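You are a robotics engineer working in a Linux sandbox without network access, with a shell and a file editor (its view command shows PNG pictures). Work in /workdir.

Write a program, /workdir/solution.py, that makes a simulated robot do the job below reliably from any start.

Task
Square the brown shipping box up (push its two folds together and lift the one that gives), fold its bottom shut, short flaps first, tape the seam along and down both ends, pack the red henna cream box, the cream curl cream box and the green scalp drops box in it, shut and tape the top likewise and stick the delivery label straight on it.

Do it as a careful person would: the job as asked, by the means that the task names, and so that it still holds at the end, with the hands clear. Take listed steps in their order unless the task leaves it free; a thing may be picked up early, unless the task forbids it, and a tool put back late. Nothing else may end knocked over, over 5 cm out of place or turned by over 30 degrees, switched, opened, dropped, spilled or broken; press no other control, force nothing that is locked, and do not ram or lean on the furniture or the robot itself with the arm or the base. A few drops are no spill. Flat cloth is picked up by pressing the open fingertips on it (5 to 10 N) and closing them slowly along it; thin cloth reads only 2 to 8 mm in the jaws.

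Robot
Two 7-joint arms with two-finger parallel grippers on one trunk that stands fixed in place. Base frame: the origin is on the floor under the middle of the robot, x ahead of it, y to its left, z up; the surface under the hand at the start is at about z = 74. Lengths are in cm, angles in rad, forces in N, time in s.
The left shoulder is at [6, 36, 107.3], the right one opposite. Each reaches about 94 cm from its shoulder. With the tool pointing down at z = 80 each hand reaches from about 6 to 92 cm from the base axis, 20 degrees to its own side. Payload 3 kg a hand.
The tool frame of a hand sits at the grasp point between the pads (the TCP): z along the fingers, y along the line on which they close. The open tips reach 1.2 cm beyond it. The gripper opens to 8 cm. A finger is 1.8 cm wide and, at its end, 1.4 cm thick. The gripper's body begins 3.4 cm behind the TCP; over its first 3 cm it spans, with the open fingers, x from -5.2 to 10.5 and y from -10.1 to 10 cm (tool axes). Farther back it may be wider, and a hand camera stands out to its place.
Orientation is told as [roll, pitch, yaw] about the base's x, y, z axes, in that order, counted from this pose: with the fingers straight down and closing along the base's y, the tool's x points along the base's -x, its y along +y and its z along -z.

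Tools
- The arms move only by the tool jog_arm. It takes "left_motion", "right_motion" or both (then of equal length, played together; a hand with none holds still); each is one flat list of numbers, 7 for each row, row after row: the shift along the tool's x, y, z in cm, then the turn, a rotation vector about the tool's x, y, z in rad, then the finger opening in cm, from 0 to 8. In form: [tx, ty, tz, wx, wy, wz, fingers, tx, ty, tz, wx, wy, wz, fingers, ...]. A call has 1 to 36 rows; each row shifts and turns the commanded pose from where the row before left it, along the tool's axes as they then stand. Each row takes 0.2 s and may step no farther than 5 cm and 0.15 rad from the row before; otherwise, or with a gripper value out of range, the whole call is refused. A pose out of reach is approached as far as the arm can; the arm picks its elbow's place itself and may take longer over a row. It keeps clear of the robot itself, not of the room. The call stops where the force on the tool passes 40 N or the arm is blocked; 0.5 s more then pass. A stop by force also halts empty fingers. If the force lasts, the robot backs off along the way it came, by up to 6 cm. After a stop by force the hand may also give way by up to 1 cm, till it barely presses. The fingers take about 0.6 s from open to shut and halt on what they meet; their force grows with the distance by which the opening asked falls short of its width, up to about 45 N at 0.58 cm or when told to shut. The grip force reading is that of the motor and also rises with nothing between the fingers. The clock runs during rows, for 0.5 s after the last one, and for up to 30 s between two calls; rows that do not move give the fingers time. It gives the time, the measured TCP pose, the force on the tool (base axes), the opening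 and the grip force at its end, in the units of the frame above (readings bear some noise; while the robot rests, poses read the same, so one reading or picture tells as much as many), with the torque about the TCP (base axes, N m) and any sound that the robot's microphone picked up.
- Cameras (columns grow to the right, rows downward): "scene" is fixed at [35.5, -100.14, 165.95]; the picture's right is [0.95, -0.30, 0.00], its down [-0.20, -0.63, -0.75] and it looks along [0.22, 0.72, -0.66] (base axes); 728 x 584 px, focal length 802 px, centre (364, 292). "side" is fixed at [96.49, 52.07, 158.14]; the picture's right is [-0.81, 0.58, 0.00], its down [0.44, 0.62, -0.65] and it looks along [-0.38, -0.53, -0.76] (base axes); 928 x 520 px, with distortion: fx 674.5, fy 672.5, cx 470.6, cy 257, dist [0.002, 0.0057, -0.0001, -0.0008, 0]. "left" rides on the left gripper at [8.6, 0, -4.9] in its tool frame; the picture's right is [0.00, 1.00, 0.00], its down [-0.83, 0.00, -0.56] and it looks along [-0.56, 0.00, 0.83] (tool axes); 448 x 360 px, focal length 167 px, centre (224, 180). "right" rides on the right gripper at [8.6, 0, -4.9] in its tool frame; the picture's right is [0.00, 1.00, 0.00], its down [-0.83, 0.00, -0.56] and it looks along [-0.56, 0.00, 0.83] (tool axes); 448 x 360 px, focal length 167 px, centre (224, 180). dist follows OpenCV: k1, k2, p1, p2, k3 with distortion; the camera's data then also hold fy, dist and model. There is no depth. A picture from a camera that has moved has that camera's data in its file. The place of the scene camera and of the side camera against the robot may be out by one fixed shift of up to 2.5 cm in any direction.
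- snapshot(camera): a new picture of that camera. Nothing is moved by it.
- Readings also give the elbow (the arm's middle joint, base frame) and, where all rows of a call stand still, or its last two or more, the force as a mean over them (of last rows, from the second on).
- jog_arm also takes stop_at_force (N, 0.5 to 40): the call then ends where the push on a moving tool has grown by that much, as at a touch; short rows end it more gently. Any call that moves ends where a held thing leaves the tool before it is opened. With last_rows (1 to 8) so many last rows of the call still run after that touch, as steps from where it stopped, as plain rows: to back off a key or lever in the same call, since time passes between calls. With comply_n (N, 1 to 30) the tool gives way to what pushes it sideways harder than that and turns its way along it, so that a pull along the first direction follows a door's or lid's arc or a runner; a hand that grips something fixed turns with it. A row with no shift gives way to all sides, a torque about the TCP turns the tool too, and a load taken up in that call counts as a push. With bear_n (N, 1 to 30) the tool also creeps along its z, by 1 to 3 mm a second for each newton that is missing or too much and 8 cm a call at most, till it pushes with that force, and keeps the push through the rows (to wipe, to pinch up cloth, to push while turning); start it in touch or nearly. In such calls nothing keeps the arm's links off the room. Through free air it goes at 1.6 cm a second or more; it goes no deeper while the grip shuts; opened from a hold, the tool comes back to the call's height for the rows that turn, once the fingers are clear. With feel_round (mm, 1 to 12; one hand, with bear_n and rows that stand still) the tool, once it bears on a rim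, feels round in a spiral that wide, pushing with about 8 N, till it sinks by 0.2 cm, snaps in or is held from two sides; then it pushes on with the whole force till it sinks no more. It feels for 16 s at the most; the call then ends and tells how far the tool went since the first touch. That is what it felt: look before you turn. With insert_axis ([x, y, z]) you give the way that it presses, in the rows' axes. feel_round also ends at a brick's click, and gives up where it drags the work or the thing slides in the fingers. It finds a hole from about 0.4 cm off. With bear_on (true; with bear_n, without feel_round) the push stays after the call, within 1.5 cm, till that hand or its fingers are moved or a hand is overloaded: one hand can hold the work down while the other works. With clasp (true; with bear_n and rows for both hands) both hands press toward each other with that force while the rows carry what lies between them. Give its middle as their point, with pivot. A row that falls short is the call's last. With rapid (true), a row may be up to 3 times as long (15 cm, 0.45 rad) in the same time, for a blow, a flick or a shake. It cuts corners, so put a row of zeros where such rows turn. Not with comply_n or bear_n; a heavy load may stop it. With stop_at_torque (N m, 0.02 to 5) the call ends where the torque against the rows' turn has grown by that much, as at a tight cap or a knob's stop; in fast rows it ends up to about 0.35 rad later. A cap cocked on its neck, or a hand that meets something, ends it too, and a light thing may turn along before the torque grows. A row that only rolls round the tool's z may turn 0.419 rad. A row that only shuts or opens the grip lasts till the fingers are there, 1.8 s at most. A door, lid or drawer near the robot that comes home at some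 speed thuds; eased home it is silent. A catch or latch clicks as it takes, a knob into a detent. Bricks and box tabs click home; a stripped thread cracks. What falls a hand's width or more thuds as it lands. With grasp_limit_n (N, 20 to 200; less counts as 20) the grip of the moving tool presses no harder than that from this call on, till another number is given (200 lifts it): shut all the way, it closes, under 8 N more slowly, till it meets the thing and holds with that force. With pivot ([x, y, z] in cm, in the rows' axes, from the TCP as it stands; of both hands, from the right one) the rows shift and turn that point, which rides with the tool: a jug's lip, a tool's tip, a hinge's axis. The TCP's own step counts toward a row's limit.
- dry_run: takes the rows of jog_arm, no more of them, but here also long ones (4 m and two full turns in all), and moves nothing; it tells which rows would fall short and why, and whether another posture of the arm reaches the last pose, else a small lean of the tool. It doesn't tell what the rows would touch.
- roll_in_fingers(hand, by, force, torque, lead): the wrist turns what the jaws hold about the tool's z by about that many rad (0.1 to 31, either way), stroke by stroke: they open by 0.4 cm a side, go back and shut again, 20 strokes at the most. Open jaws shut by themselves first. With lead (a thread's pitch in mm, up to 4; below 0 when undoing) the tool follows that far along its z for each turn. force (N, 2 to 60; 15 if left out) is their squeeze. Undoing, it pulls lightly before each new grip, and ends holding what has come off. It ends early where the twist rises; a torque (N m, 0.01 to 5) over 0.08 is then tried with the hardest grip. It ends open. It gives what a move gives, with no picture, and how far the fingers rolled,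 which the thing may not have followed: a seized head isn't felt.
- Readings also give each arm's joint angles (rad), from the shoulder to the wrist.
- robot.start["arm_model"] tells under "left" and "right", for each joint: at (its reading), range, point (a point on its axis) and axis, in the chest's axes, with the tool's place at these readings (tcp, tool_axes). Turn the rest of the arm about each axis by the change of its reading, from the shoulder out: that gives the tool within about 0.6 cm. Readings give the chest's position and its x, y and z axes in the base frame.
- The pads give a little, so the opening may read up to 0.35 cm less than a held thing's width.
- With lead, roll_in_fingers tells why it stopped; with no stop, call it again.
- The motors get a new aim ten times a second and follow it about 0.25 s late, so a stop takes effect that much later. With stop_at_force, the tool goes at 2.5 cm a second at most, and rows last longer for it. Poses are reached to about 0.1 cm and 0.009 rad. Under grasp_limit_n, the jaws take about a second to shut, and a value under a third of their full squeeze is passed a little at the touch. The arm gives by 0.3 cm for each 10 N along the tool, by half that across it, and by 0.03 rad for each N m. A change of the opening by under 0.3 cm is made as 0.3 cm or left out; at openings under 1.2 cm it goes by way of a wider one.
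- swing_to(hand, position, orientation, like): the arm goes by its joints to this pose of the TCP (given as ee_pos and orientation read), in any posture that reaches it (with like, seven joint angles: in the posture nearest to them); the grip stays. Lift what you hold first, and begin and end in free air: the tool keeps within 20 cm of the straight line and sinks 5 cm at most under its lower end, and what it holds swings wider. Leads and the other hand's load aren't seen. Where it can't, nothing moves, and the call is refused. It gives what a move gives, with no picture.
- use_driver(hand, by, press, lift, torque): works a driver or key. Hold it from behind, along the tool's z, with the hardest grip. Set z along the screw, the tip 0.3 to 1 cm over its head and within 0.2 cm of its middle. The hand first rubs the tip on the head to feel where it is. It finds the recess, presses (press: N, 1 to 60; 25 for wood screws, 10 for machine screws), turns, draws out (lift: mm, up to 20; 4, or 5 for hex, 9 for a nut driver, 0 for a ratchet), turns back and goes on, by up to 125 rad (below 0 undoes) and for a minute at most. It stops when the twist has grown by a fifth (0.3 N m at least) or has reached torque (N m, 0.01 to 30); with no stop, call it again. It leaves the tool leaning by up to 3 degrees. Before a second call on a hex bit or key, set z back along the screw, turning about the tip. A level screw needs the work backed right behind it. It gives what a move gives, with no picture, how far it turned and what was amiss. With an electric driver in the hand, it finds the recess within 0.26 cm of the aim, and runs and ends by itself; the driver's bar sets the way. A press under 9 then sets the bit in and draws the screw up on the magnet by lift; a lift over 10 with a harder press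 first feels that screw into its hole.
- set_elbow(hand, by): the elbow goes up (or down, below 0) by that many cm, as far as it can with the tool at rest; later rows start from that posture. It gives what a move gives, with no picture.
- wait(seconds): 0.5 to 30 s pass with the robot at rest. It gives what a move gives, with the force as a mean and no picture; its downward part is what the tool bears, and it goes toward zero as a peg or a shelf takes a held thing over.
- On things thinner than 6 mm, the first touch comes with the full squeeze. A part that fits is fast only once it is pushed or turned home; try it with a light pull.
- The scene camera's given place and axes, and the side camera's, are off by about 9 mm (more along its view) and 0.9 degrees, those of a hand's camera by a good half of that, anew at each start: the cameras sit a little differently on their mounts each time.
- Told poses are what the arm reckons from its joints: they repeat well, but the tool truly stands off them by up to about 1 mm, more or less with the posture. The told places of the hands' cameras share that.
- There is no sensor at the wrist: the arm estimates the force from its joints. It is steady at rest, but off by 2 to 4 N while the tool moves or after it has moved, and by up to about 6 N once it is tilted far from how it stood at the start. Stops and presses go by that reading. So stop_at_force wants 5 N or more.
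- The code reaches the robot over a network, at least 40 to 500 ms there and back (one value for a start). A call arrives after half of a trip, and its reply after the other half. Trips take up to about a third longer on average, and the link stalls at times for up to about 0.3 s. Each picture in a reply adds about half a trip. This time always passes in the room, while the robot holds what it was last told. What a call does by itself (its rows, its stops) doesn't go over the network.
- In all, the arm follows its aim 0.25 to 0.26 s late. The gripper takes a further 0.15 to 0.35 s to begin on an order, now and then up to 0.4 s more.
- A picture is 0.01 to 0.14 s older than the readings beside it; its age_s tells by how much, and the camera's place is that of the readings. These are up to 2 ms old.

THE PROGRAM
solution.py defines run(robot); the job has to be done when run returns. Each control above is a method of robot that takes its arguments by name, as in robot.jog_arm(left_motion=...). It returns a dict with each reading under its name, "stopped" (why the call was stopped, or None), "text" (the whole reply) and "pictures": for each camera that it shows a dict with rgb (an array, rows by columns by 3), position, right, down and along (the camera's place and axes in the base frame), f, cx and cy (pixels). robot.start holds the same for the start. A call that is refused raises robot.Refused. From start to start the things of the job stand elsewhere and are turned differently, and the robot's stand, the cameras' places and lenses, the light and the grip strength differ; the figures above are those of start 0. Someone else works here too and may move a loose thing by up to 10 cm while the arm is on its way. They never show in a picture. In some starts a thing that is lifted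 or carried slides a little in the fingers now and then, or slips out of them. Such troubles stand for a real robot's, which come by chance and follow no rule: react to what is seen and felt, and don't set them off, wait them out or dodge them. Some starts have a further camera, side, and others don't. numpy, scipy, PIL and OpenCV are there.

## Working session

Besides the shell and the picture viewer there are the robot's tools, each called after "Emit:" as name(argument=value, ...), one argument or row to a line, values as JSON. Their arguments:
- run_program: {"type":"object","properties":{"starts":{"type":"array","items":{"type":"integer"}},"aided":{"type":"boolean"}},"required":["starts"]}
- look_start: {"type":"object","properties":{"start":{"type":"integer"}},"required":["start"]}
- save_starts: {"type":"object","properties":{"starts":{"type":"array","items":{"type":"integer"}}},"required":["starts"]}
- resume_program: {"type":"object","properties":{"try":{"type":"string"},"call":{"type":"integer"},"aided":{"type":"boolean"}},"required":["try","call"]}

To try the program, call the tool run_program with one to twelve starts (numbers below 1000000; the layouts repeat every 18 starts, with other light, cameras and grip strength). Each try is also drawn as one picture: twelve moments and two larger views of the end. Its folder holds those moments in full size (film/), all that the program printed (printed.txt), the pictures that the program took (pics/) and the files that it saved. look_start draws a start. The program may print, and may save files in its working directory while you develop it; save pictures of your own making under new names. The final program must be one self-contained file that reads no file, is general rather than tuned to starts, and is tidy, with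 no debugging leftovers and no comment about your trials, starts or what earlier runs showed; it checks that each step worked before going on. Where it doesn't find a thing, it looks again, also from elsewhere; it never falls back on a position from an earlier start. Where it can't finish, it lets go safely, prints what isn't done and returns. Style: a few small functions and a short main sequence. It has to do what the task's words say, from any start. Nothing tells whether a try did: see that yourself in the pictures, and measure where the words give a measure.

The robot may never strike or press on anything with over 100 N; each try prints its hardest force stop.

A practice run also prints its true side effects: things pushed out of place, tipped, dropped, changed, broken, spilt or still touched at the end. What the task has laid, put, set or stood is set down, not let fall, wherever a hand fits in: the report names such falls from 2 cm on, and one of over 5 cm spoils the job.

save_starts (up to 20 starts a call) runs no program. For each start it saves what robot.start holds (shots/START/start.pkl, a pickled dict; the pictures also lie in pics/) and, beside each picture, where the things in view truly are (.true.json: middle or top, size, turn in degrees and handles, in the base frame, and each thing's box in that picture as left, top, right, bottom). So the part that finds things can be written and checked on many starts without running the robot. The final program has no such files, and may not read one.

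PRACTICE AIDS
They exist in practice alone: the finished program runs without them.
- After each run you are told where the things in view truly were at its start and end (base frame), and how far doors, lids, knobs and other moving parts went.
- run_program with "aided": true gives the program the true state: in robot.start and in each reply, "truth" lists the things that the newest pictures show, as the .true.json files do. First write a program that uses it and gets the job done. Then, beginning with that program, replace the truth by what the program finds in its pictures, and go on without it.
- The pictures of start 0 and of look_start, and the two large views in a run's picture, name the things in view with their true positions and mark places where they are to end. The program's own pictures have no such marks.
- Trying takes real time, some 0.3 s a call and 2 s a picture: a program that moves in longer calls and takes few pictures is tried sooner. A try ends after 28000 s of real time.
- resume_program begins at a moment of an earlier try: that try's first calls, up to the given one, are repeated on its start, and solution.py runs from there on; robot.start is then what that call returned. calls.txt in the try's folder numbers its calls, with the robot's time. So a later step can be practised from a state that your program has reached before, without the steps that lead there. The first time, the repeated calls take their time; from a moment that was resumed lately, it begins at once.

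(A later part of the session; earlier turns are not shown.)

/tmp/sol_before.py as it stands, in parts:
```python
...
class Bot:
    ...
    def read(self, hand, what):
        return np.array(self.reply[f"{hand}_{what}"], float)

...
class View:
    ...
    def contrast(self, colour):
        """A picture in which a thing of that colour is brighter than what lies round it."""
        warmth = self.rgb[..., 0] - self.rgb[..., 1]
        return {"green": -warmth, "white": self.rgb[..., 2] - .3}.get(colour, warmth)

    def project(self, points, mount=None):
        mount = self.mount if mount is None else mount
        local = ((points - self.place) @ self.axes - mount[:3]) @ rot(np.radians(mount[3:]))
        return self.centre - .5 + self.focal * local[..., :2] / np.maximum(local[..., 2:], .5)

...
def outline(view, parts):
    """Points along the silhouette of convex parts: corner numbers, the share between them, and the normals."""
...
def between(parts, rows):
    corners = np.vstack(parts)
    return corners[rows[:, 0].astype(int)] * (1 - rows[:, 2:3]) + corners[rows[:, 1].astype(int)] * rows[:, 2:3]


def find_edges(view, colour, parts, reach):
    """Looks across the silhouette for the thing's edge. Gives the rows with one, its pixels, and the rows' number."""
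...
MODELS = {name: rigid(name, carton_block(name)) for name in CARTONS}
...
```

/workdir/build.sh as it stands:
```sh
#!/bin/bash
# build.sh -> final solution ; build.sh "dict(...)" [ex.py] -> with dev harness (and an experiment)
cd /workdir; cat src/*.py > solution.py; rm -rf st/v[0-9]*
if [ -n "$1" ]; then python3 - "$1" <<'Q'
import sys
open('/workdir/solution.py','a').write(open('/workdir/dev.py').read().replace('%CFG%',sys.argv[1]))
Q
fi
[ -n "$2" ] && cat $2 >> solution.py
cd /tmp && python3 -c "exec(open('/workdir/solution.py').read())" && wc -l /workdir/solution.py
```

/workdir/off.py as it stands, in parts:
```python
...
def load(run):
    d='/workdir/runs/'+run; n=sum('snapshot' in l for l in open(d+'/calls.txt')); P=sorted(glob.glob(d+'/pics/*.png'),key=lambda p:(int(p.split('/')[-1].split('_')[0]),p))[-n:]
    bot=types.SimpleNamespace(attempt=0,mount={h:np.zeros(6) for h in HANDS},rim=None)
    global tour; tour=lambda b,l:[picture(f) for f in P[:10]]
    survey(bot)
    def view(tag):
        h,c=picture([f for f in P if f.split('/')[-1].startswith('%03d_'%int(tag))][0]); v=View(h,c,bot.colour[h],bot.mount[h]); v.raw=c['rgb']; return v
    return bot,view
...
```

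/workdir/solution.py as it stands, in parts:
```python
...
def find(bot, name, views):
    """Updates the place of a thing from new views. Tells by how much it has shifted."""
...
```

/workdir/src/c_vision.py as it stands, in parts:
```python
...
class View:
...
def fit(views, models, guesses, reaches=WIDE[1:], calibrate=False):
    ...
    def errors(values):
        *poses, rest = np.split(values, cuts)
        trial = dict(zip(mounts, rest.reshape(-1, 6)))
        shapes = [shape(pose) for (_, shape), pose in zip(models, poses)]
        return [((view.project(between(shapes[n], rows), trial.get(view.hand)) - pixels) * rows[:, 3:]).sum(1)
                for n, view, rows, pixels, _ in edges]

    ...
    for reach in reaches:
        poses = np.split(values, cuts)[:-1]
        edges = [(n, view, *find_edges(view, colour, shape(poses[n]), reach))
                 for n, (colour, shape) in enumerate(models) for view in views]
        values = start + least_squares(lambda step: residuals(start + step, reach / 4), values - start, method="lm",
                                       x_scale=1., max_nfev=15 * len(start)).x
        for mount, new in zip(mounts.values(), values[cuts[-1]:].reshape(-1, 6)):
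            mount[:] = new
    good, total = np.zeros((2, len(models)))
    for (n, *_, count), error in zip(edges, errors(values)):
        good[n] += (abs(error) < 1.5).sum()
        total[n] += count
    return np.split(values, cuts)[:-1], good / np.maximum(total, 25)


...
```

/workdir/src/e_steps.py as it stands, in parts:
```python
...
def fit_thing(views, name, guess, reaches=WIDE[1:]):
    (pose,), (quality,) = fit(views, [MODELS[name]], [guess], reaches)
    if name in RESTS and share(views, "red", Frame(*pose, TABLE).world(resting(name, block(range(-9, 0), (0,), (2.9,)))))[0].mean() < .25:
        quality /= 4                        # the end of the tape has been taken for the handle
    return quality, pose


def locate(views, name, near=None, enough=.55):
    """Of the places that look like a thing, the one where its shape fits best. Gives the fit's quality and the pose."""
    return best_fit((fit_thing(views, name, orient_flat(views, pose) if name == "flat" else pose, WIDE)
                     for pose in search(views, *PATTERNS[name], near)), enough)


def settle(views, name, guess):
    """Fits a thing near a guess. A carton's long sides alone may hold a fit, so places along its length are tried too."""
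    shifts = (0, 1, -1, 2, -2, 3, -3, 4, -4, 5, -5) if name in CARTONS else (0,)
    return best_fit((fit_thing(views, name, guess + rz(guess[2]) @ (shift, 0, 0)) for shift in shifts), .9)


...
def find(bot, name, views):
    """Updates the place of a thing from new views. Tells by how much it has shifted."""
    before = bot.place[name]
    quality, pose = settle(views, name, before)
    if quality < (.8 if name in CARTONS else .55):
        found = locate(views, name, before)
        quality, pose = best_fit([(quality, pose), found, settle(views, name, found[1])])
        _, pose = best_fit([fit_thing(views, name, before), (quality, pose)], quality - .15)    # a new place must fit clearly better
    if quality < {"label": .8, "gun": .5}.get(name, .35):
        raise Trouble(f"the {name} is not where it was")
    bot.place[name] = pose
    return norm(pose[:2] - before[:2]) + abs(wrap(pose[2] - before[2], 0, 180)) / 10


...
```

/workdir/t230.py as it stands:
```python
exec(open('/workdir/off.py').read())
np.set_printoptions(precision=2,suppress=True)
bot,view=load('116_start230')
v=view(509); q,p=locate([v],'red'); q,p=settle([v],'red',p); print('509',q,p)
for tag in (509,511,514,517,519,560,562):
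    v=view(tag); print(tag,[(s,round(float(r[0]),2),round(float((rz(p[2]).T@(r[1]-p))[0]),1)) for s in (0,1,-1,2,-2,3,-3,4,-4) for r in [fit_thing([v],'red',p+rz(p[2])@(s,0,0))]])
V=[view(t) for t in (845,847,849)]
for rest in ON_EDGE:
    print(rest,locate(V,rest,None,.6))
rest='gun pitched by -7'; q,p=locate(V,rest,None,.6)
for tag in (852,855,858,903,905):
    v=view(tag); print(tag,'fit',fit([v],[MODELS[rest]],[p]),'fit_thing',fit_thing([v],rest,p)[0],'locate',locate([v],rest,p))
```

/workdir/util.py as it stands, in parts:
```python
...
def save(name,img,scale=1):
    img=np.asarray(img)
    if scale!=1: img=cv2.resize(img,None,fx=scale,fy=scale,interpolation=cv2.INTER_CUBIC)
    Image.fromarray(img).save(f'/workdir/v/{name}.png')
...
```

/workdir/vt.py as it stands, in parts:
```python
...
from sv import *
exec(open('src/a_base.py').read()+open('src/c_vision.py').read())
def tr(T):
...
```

```bash
cd /workdir && sleep 45; cat /tmp/a.txt; pgrep -fa tfind2
```

```text
116_start230 080_left.png red z89 q0.61 [0.  0.  0.1 0.1 0.1] [0.  0.  0.1 5.8 0.1]
116_start230 511_left.png red z89 q0.57 [3. 3. 3. 3. 3.] [0.1 0.1 6.2 3.  3. ]
116_start230 514_left.png red z98 q0.58 [3. 3. 3. 3. 3.] [3. 3. 3. 3. 3.]
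116_start230 519_left.png red z90 q0.56 [2.  2.  4.  4.  4.5] [0.  0.  4.  4.  6.5]
116_start230 522_left.png red z98 q0.61 [3.  3.  3.  3.  2.9] [3.  3.  3.  3.  2.9]
116_start230 528_left.png red z90 q0.55 [3. 3. 3. 3. 3.] [0.  0.  6.3 3.  3. ]
116_start230 562_left.png red z90 q0.64 [0.4 0.4 0.4 0.4 0.4] [0.  0.  5.4 0.4 0.4]
116_start232 047_left.png red z89 q1.00 [0.  0.  0.  0.  1.7] [0.  0.  0.  0.  1.7]
340 moved bad old/new [16 18] of 204 unmoved bad [10  4] of 136 q pct [0.55 0.64 0.91 1.  ]
```

```bash
cd /workdir && cat > t230b.py <<'E'
exec(open('/workdir/off.py').read())
np.set_printoptions(precision=2,suppress=True)
bot,view=load('116_start230'); print(bot.mount)
v=view(509); q,p=locate([v],'red'); q,p=settle([v],'red',p)
S=Image.new('RGB',(1500,720))
for i,tag in enumerate((509,511,562)):
    v=view(tag); q,pp=fit_thing([v],'red',p); parts=MODELS['red'][1](pp)
    rows,px,n=find_edges(v,'red',parts,2); err=((v.project(between(parts,rows))-px)*rows[:,3:]).sum(1)
    print(tag,q,n,len(rows),np.percentile(err,(5,25,50,75,95)))
    c=v.contrast('red'); im=Image.fromarray(np.clip(c*250+60,0,255).astype(np.uint8)).convert('RGB').crop((140,0,306,240)).resize((498,720)); D=ImageDraw.Draw(im)
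    for x,y in (v.project(between(parts,outline(v,parts)))+.5-(140,0))*3: D.ellipse((x-1,y-1,x+1,y+1),fill='yellow')
    for (x,y),e in zip((px+.5-(140,0))*3,err): D.ellipse((x-2,y-2,x+2,y+2),fill='lime' if abs(e)<1.5 else 'red')
    S.paste(im,(500*i,0))
S.save('x.png')
E
python3 t230b.py
```

```text
{'left': array([ 0.27, -0.08,  0.73, -0.2 ,  0.41, -0.1 ]), 'right': array([-0.32,  0.39, -0.11,  0.1 ,  0.13, -0.01])}
509 0.9722222222222222 72 72 [0.01 0.17 0.39 0.62 1.32]
511 0.5636363636363636 110 110 [-0.15  0.04  0.5   1.92  2.5 ]
562 0.6330275229357798 109 109 [-0.21  0.09  0.72  1.63  2.5 ]
```

View /workdir/x.png

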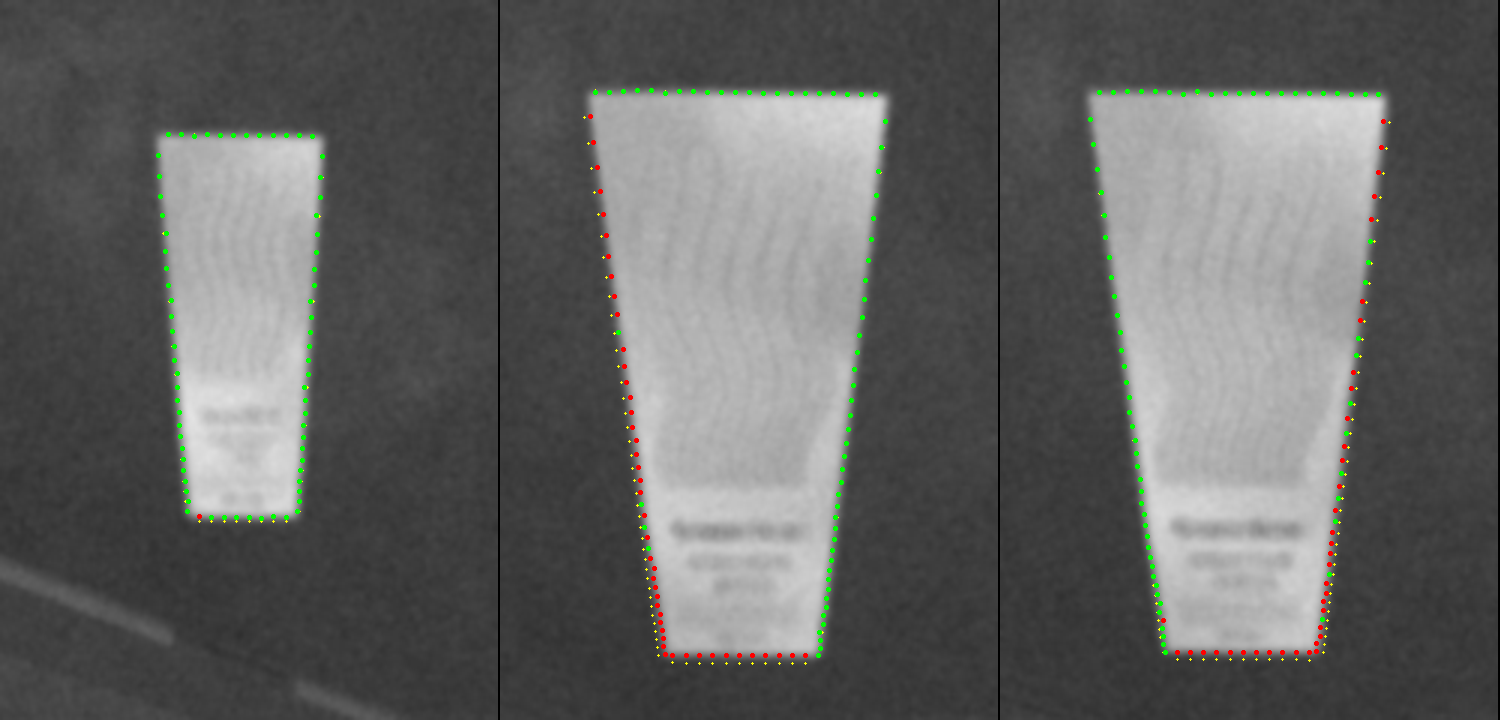

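```bash
cd /workdir && python3 - <<'E'
p='src/c_vision.py'; s=open(p).read()
old="""    good, total = np.zeros((2, len(models)))
    for (n, *_, count), error in zip(edges, errors(values)):
        good[n] += (abs(error) < 1.5).sum()
        total[n] += count
    return np.split(values, cuts)[:-1], good / np.maximum(total, 25)
"""
new="""    poses, (good, total) = np.split(values, cuts)[:-1], np.zeros((2, len(models)))
    for (n, view, *_, count), error in zip(edges, errors(values)):
        distance = norm(np.vstack(models[n][1](poses[n])).mean(0) - view.place)
        good[n] += (abs(error) < max(1.5, .24 * view.focal[0] / distance)).sum()       # from close by, a pixel is too fine a measure
        total[n] += count
    return poses, good / np.maximum(total, 25)
"""
assert s.count(old)==1
open(p,'w').write(s.replace(old,new))
E
export OMP_NUM_THREADS=1; (timeout 550 python3 tfind2.py 116_start230 116_start231 116_start232 116_start233 116_start234 116_start235 > /tmp/a.txt 2>&1 &) ; timeout 550 python3 tfind2.py 115_start224 115_start225 115_start226 115_start227 115_start228 115_start229 > /tmp/b.txt 2>&1; python3 t230.py | cut -c1-200; while pgrep -f tfind2 >/dev/null; do sleep 3; done; cat /tmp/a.txt /tmp/b.txt
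```

```text
509 1.0 [41.51 22.02 30.48]
509 [(0, 1.0, 0.0), (1, 1.0, -0.0), (-1, 1.0, -0.0), (2, 0.64, 2.0), (-2, 1.0, -0.0), (3, 0.71, 3.0), (-3, 0.58, -3.0), (4, 0.7, 4.0), (-4, 0.58, -4.0)]
511 [(0, 1.0, -0.1), (1, 0.77, 0.3), (-1, 0.78, 0.3), (2, 0.83, 2.0), (-2, 0.65, -2.0), (3, 0.82, 3.0), (-3, 0.6, -2.9), (4, 0.82, 4.0), (-4, 0.58, -3.6)]
514 [(0, 0.89, -0.2), (1, 0.89, -0.2), (-1, 0.89, -0.2), (2, 0.89, -0.2), (-2, 0.68, -0.8), (3, 0.58, 3.0), (-3, 0.67, -1.8), (4, 0.55, 4.0), (-4, 0.59, -2.7)]
517 [(0, 0.95, -0.0), (1, 0.95, -0.0), (-1, 0.93, -0.0), (2, 0.64, 2.0), (-2, 0.63, -2.0), (3, 0.73, 3.0), (-3, 0.58, -3.0), (4, 0.73, 4.0), (-4, 0.59, -4.0)]
519 [(0, 1.0, -0.1), (1, 0.8, 0.2), (-1, 0.78, 0.2), (2, 0.83, 2.0), (-2, 0.58, -2.0), (3, 0.82, 3.0), (-3, 0.58, -3.0), (4, 0.81, 4.0), (-4, 0.55, -3.8)]
560 [(0, 1.0, -0.0), (1, 1.0, -0.0), (-1, 1.0, -0.0), (2, 0.64, 2.0), (-2, 0.6, -2.8), (3, 0.7, 3.0), (-3, 0.6, -2.9), (4, 0.69, 4.0), (-4, 0.6, -2.9)]
562 [(0, 1.0, -0.1), (1, 0.79, 0.3), (-1, 0.8, 0.3), (2, 0.81, 2.0), (-2, 0.54, -2.0), (3, 0.83, 3.0), (-3, 0.57, -3.0), (4, 0.81, 4.0), (-4, 0.58, -3.0)]
gun pitched by 21 (np.float64(0.38910505836575876), array([ 47.77, -48.96,  14.76]))
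gun pitched by 7 (np.float64(0.48188405797101447), array([ 47.92, -49.52,  18.17]))
gun pitched by -7 (np.float64(0.48091603053435117), array([ 48.67, -49.56,  19.97]))
gun pitched by -21 (np.float64(0.38996138996138996), array([ 49.81, -49.52,  22.71]))
gun pitched by -35 (np.float64(0.2564102564102564), array([ 51.21, -49.72,  28.91]))
gun pitched by -49 (np.float64(0.23076923076923078), array([ 53.29, -49.35,  35.36]))
852 fit ([array([ 48.5 , -49.83,  21.22])], array([0.49])) fit_thing 0.4883720930232558 locate (np.float64(0.5128205128205128), array([  41.83,  -51.73, -163.88]))
855 fit ([array([ 47.75, -49.97,  20.96])], array([0.62])) fit_thing 0.62 locate (np.float64(0.62), array([ 47.73, -49.98,  20.98]))
858 fit ([array([ 48.74, -49.76,  21.08])], array([0.53])) fit_thing 0.5333333333333333 locate (np.float64(0.5853658536585366), array([  41.93,  -52.27, -159.78]))
903 fit ([array([ 48.74, -49.75,  21.1 ])], array([0.51])) fit_thing 0.5066666666666667 locate (np.float64(0.5), array([ 48.75, -49.76,  21.05]))
905 fit ([array([ 48.77, -49.79,  21.44])], array([0.51])) fit_thing 0.5116279069767442 locate (np.float64(0.5116279069767442), array([ 48.8 , -49.78,  21.43]))
116_start230 080_left.png red z89 q0.97 [0.  0.  0.1 3.8 0.1] [0.  0.  0.1 3.8 0.1]
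116_start230 511_left.png red z89 q0.98 [0.1 0.1 2.2 0.1 2.3] [0.1 0.1 2.2 0.1 2.3]
116_start230 514_left.png red z98 q0.58 [3. 3. 3. 3. 3.] [3. 3. 3. 3. 3.]
116_start230 519_left.png red z90 q1.00 [0.  0.  0.  3.3 4.5] [0.  0.  0.  3.3 4.5]
116_start230 522_left.png red z98 q0.61 [3.  3.  3.  3.  2.9] [3.  3.  3.  3.  2.9]
116_start230 528_left.png red z90 q0.97 [0.  0.  3.3 2.9 0. ] [0.  0.  3.3 2.9 0. ]
116_start231 319_left.png red z89 q1.00 [0.  0.  0.  0.  1.8] [0.  0.  0.  0.  1.8]
116_start232 047_left.png red z89 q1.00 [0.  0.  0.  0.  1.7] [0.  0.  0.  0.  1.7]
340 moved bad old/new [15 15] of 204 unmoved bad [4 4] of 136 q pct [0.58 0.88 1.   1.  ]
115_start228 284_left.png red z90 q1.00 [0.2 0.2 0.2 1.6 0.2] [0.2 0.2 0.2 1.6 0.2]
290 moved bad old/new [1 1] of 174 unmoved bad [0 0] of 116 q pct [0.64 0.94 1.   1.  ]
```

```bash
cd /workdir && sed -i 's/for shift in shifts), \.9)/for shift in shifts), .96)/' src/e_steps.py && grep -n "in shifts" src/e_steps.py && export OMP_NUM_THREADS=1; (timeout 550 python3 tfind2.py 116_start230 116_start231 116_start232 116_start233 116_start234 116_start235 > /tmp/a.txt 2>&1 &) ; timeout 550 python3 tfind2.py 115_start224 115_start225 115_start226 115_start227 115_start228 115_start229 > /tmp/b.txt 2>&1; while pgrep -f tfind2 >/dev/null; do sleep 3; done; cat /tmp/a.txt /tmp/b.txt; grep -n "fit(" src/*.py | cut -c1-170
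```

```text
44:    return best_fit((fit_thing(views, name, guess + rz(guess[2]) @ (shift, 0, 0)) for shift in shifts), .96)
116_start230 080_left.png red z89 q0.97 [0.  0.  0.1 3.8 0.1] [0.  0.  0.1 3.8 0.1]
116_start230 511_left.png red z89 q0.98 [0.1 0.1 2.2 0.1 2.3] [0.1 0.1 2.2 0.1 2.3]
116_start230 514_left.png red z98 q0.58 [3. 3. 3. 3. 3.] [3. 3. 3. 3. 3.]
116_start230 519_left.png red z90 q1.00 [0.  0.  0.  3.3 4.5] [0.  0.  0.  3.3 4.5]
116_start230 522_left.png red z98 q0.61 [3.  3.  3.  3.  2.9] [3.  3.  3.  3.  2.9]
116_start230 528_left.png red z90 q0.97 [0.  0.  3.3 2.9 0. ] [0.  0.  3.3 2.9 0. ]
116_start231 319_left.png red z89 q1.00 [0.  0.  0.  0.  1.8] [0.  0.  0.  0.  1.8]
116_start232 047_left.png red z89 q1.00 [0.  0.  0.  0.  1.7] [0.  0.  0.  0.  1.7]
340 moved bad old/new [15 15] of 204 unmoved bad [4 4] of 136 q pct [0.58 0.88 1.   1.  ]
115_start228 284_left.png red z90 q1.00 [0.2 0.2 0.2 1.6 0.2] [0.2 0.2 0.2 1.6 0.2]
290 moved bad old/new [1 1] of 174 unmoved bad [0 0] of 116 q pct [0.64 0.94 1.   1.  ]
src/c_vision.py:138:def fit(views, models, guesses, reaches=WIDE[1:], calibrate=False):
src/c_vision.py:251:    (rough,), _ = fit(views, [("card", shape)], [np.r_[place, pose[3:]]], WIDE[:3])
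src/c_vision.py:252:    (pose,), (quality,) = fit(views, [("card", shape)], [np.r_[rough[:4], pose[4:]]])
src/e_steps.py:18:def best_fit(fits, enough=1.):
src/e_steps.py:29:    (pose,), (quality,) = fit(views, [MODELS[name]], [guess], reaches)
src/e_steps.py:37:    return best_fit((fit_thing(views, name, orient_flat(views, pose) if name == "flat" else pose, WIDE)
src/e_steps.py:44:    return best_fit((fit_thing(views, name, guess + rz(guess[2]) @ (shift, 0, 0)) for shift in shifts), .96)
src/e_steps.py:53:    poses, qualities = fit(views, models, [locate(views, name, enough=0)[1] for name in THINGS], calibrate=True)
src/e_steps.py:55:        poses, qualities = fit(views, models, [locate(views, name)[1] for name in THINGS], calibrate=True)
src/e_steps.py:69:        quality, pose = best_fit([(quality, pose), found, settle(views, name, found[1])])
src/e_steps.py:70:        _, pose = best_fit([fit_thing(views, name, before), (quality, pose)], quality - .15)    # a new place must fit clearly better
src/e_steps.py:107:        quality, pose, rim = best_fit((*fit_box(views, *trial), trial[0]) for trial in trials)
src/f_box.py:172:        quality, pose, rest = best_fit(((*locate(views, rest, pose, .6), rest) for rest in RESTS), .8)
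src/f_box.py:297:    _, (quality,) = fit(views, [model], [vec(*box.world((x, 0, 0))[:2], box.yaw + 90)], WIDE)
src/f_box.py:368:    (pose,), (quality,) = fit(bot.look("right"), [model], [vec(*box.world((0, LABEL_Y, 0))[:2], box.yaw)], (25, *WIDE))
```

```bash
cd /workdir && sed -i 's/for shift in shifts), \.96)/for shift in shifts), .9)/; s/if quality < (\.8 if name in CARTONS else \.55):/if quality < (.9 if name in CARTONS else .55):/; s/quality - \.15)    #/quality - .1)     #/' src/e_steps.py && sed -n 62,76p src/e_steps.py && export OMP_NUM_THREADS=1; (timeout 550 python3 tfind2.py 116_start230 116_start231 116_start232 116_start233 116_start234 116_start235 > /tmp/a.txt 2>&1 &) ; timeout 550 python3 tfind2.py 115_start224 115_start225 115_start226 115_start227 115_start228 115_start229 > /tmp/b.txt 2>&1; while pgrep -f tfind2 >/dev/null; do sleep 3; done; cat /tmp/a.txt /tmp/b.txt
```

```text
def find(bot, name, views):
    """Updates the place of a thing from new views. Tells by how much it has shifted."""
    before = bot.place[name]
    quality, pose = settle(views, name, before)
    if quality < (.9 if name in CARTONS else .55):
        found = locate(views, name, before)
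        quality, pose = best_fit([(quality, pose), found, settle(views, name, found[1])])
        _, pose = best_fit([fit_thing(views, name, before), (quality, pose)], quality - .1)     # a new place must fit clearly better
    if quality < {"label": .8, "gun": .5}.get(name, .35):
        raise Trouble(f"the {name} is not where it was")
    bot.place[name] = pose
    return norm(pose[:2] - before[:2]) + abs(wrap(pose[2] - before[2], 0, 180)) / 10


116_start230 080_left.png red z89 q0.97 [0.  0.  0.1 3.8 0.1] [0.  0.  0.1 0.1 0.1]
116_start230 511_left.png red z89 q0.98 [0.1 0.1 2.2 0.1 2.3] [0.1 0.1 0.1 0.1 0.1]
116_start230 514_left.png red z98 q0.58 [3. 3. 3. 3. 3.] [3. 3. 3. 3. 3.]
116_start230 519_left.png red z90 q1.00 [0.  0.  0.  3.3 4.5] [0. 0. 0. 0. 0.]
116_start230 522_left.png red z98 q0.61 [3.  3.  3.  3.  2.9] [3.  3.  3.  3.  2.9]
116_start230 528_left.png red z90 q0.97 [0.  0.  3.3 2.9 0. ] [0. 0. 0. 0. 0.]
116_start231 319_left.png red z89 q1.00 [0.  0.  0.  0.  1.8] [0. 0. 0. 0. 0.]
116_start232 047_left.png red z89 q1.00 [0.  0.  0.  0.  1.7] [0. 0. 0. 0. 0.]
340 moved bad old/new [15  6] of 204 unmoved bad [4 4] of 136 q pct [0.58 0.88 1.   1.  ]
115_start228 284_left.png red z90 q1.00 [0.2 0.2 0.2 1.6 0.2] [0.2 0.2 0.2 0.2 0.2]
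290 moved bad old/new [1 0] of 174 unmoved bad [0 0] of 116 q pct [0.64 0.94 1.   1.  ]
```

```bash
cd /workdir && cat > t230c.py <<'E'
exec(open('/workdir/off.py').read())
np.set_printoptions(precision=2,suppress=True)
bot,view=load('116_start230'); rest='gun pitched by -7'
bot.place[rest]=locate([view(t) for t in (845,847,849)],rest,None,.6)[1]
for tag in (852,858,864,903,905): print(tag,round(find(bot,rest,[view(tag)]),2),bot.place[rest])
E
python3 t230c.py && ./build.sh && python3 -m py_compile solution.py && rm -rf bak/src_117 && cp -r src bak/src_117 && cp solution.py bak/solution_117.py && cat bak/src_115/*.py > bak/solution_115.py && diff bak/solution_115.py solution.py
```

```text
852 0.45 [ 48.5  -49.83  21.22]
858 0.26 [ 48.73 -49.76  21.1 ]
864 0.05 [ 48.77 -49.73  21.12]
903 0.04 [ 48.74 -49.76  21.07]
905 0.11 [ 48.82 -49.78  21.43]
1448 /workdir/solution.py
379,381c379,382
<     good, total = np.zeros((2, len(models)))
<     for (n, *_, count), error in zip(edges, errors(values)):
<         good[n] += (abs(error) < 1.5).sum()
---
>     poses, (good, total) = np.split(values, cuts)[:-1], np.zeros((2, len(models)))
>     for (n, view, *_, count), error in zip(edges, errors(values)):
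>         distance = norm(np.vstack(models[n][1](poses[n])).mean(0) - view.place)
>         good[n] += (abs(error) < max(1.5, .24 * view.focal[0] / distance)).sum()       # from close by, a pixel is too fine a measure
383c384
<     return np.split(values, cuts)[:-1], good / np.maximum(total, 25)
---
>     return poses, good / np.maximum(total, 25)
699c700
<                  for pose in search(views, *PATTERNS[name], near)), enough)
---
>                      for pose in search(views, *PATTERNS[name], near)), enough)
728c729
<     if quality < (.8 if name in CARTONS else .55):
---
>     if quality < (.9 if name in CARTONS else .55):
730a732
>         _, pose = best_fit([fit_thing(views, name, before), (quality, pose)], quality - .1)     # a new place must fit clearly better
1421,1422c1423,1424
<     """Tries a step up to eight times, letting go after each failure. Tells whether it worked."""
<     for bot.attempt in range(8):
---
>     """Tries a step up to twelve times, letting go after each failure. Tells whether it worked."""
>     for bot.attempt in range(12):
```

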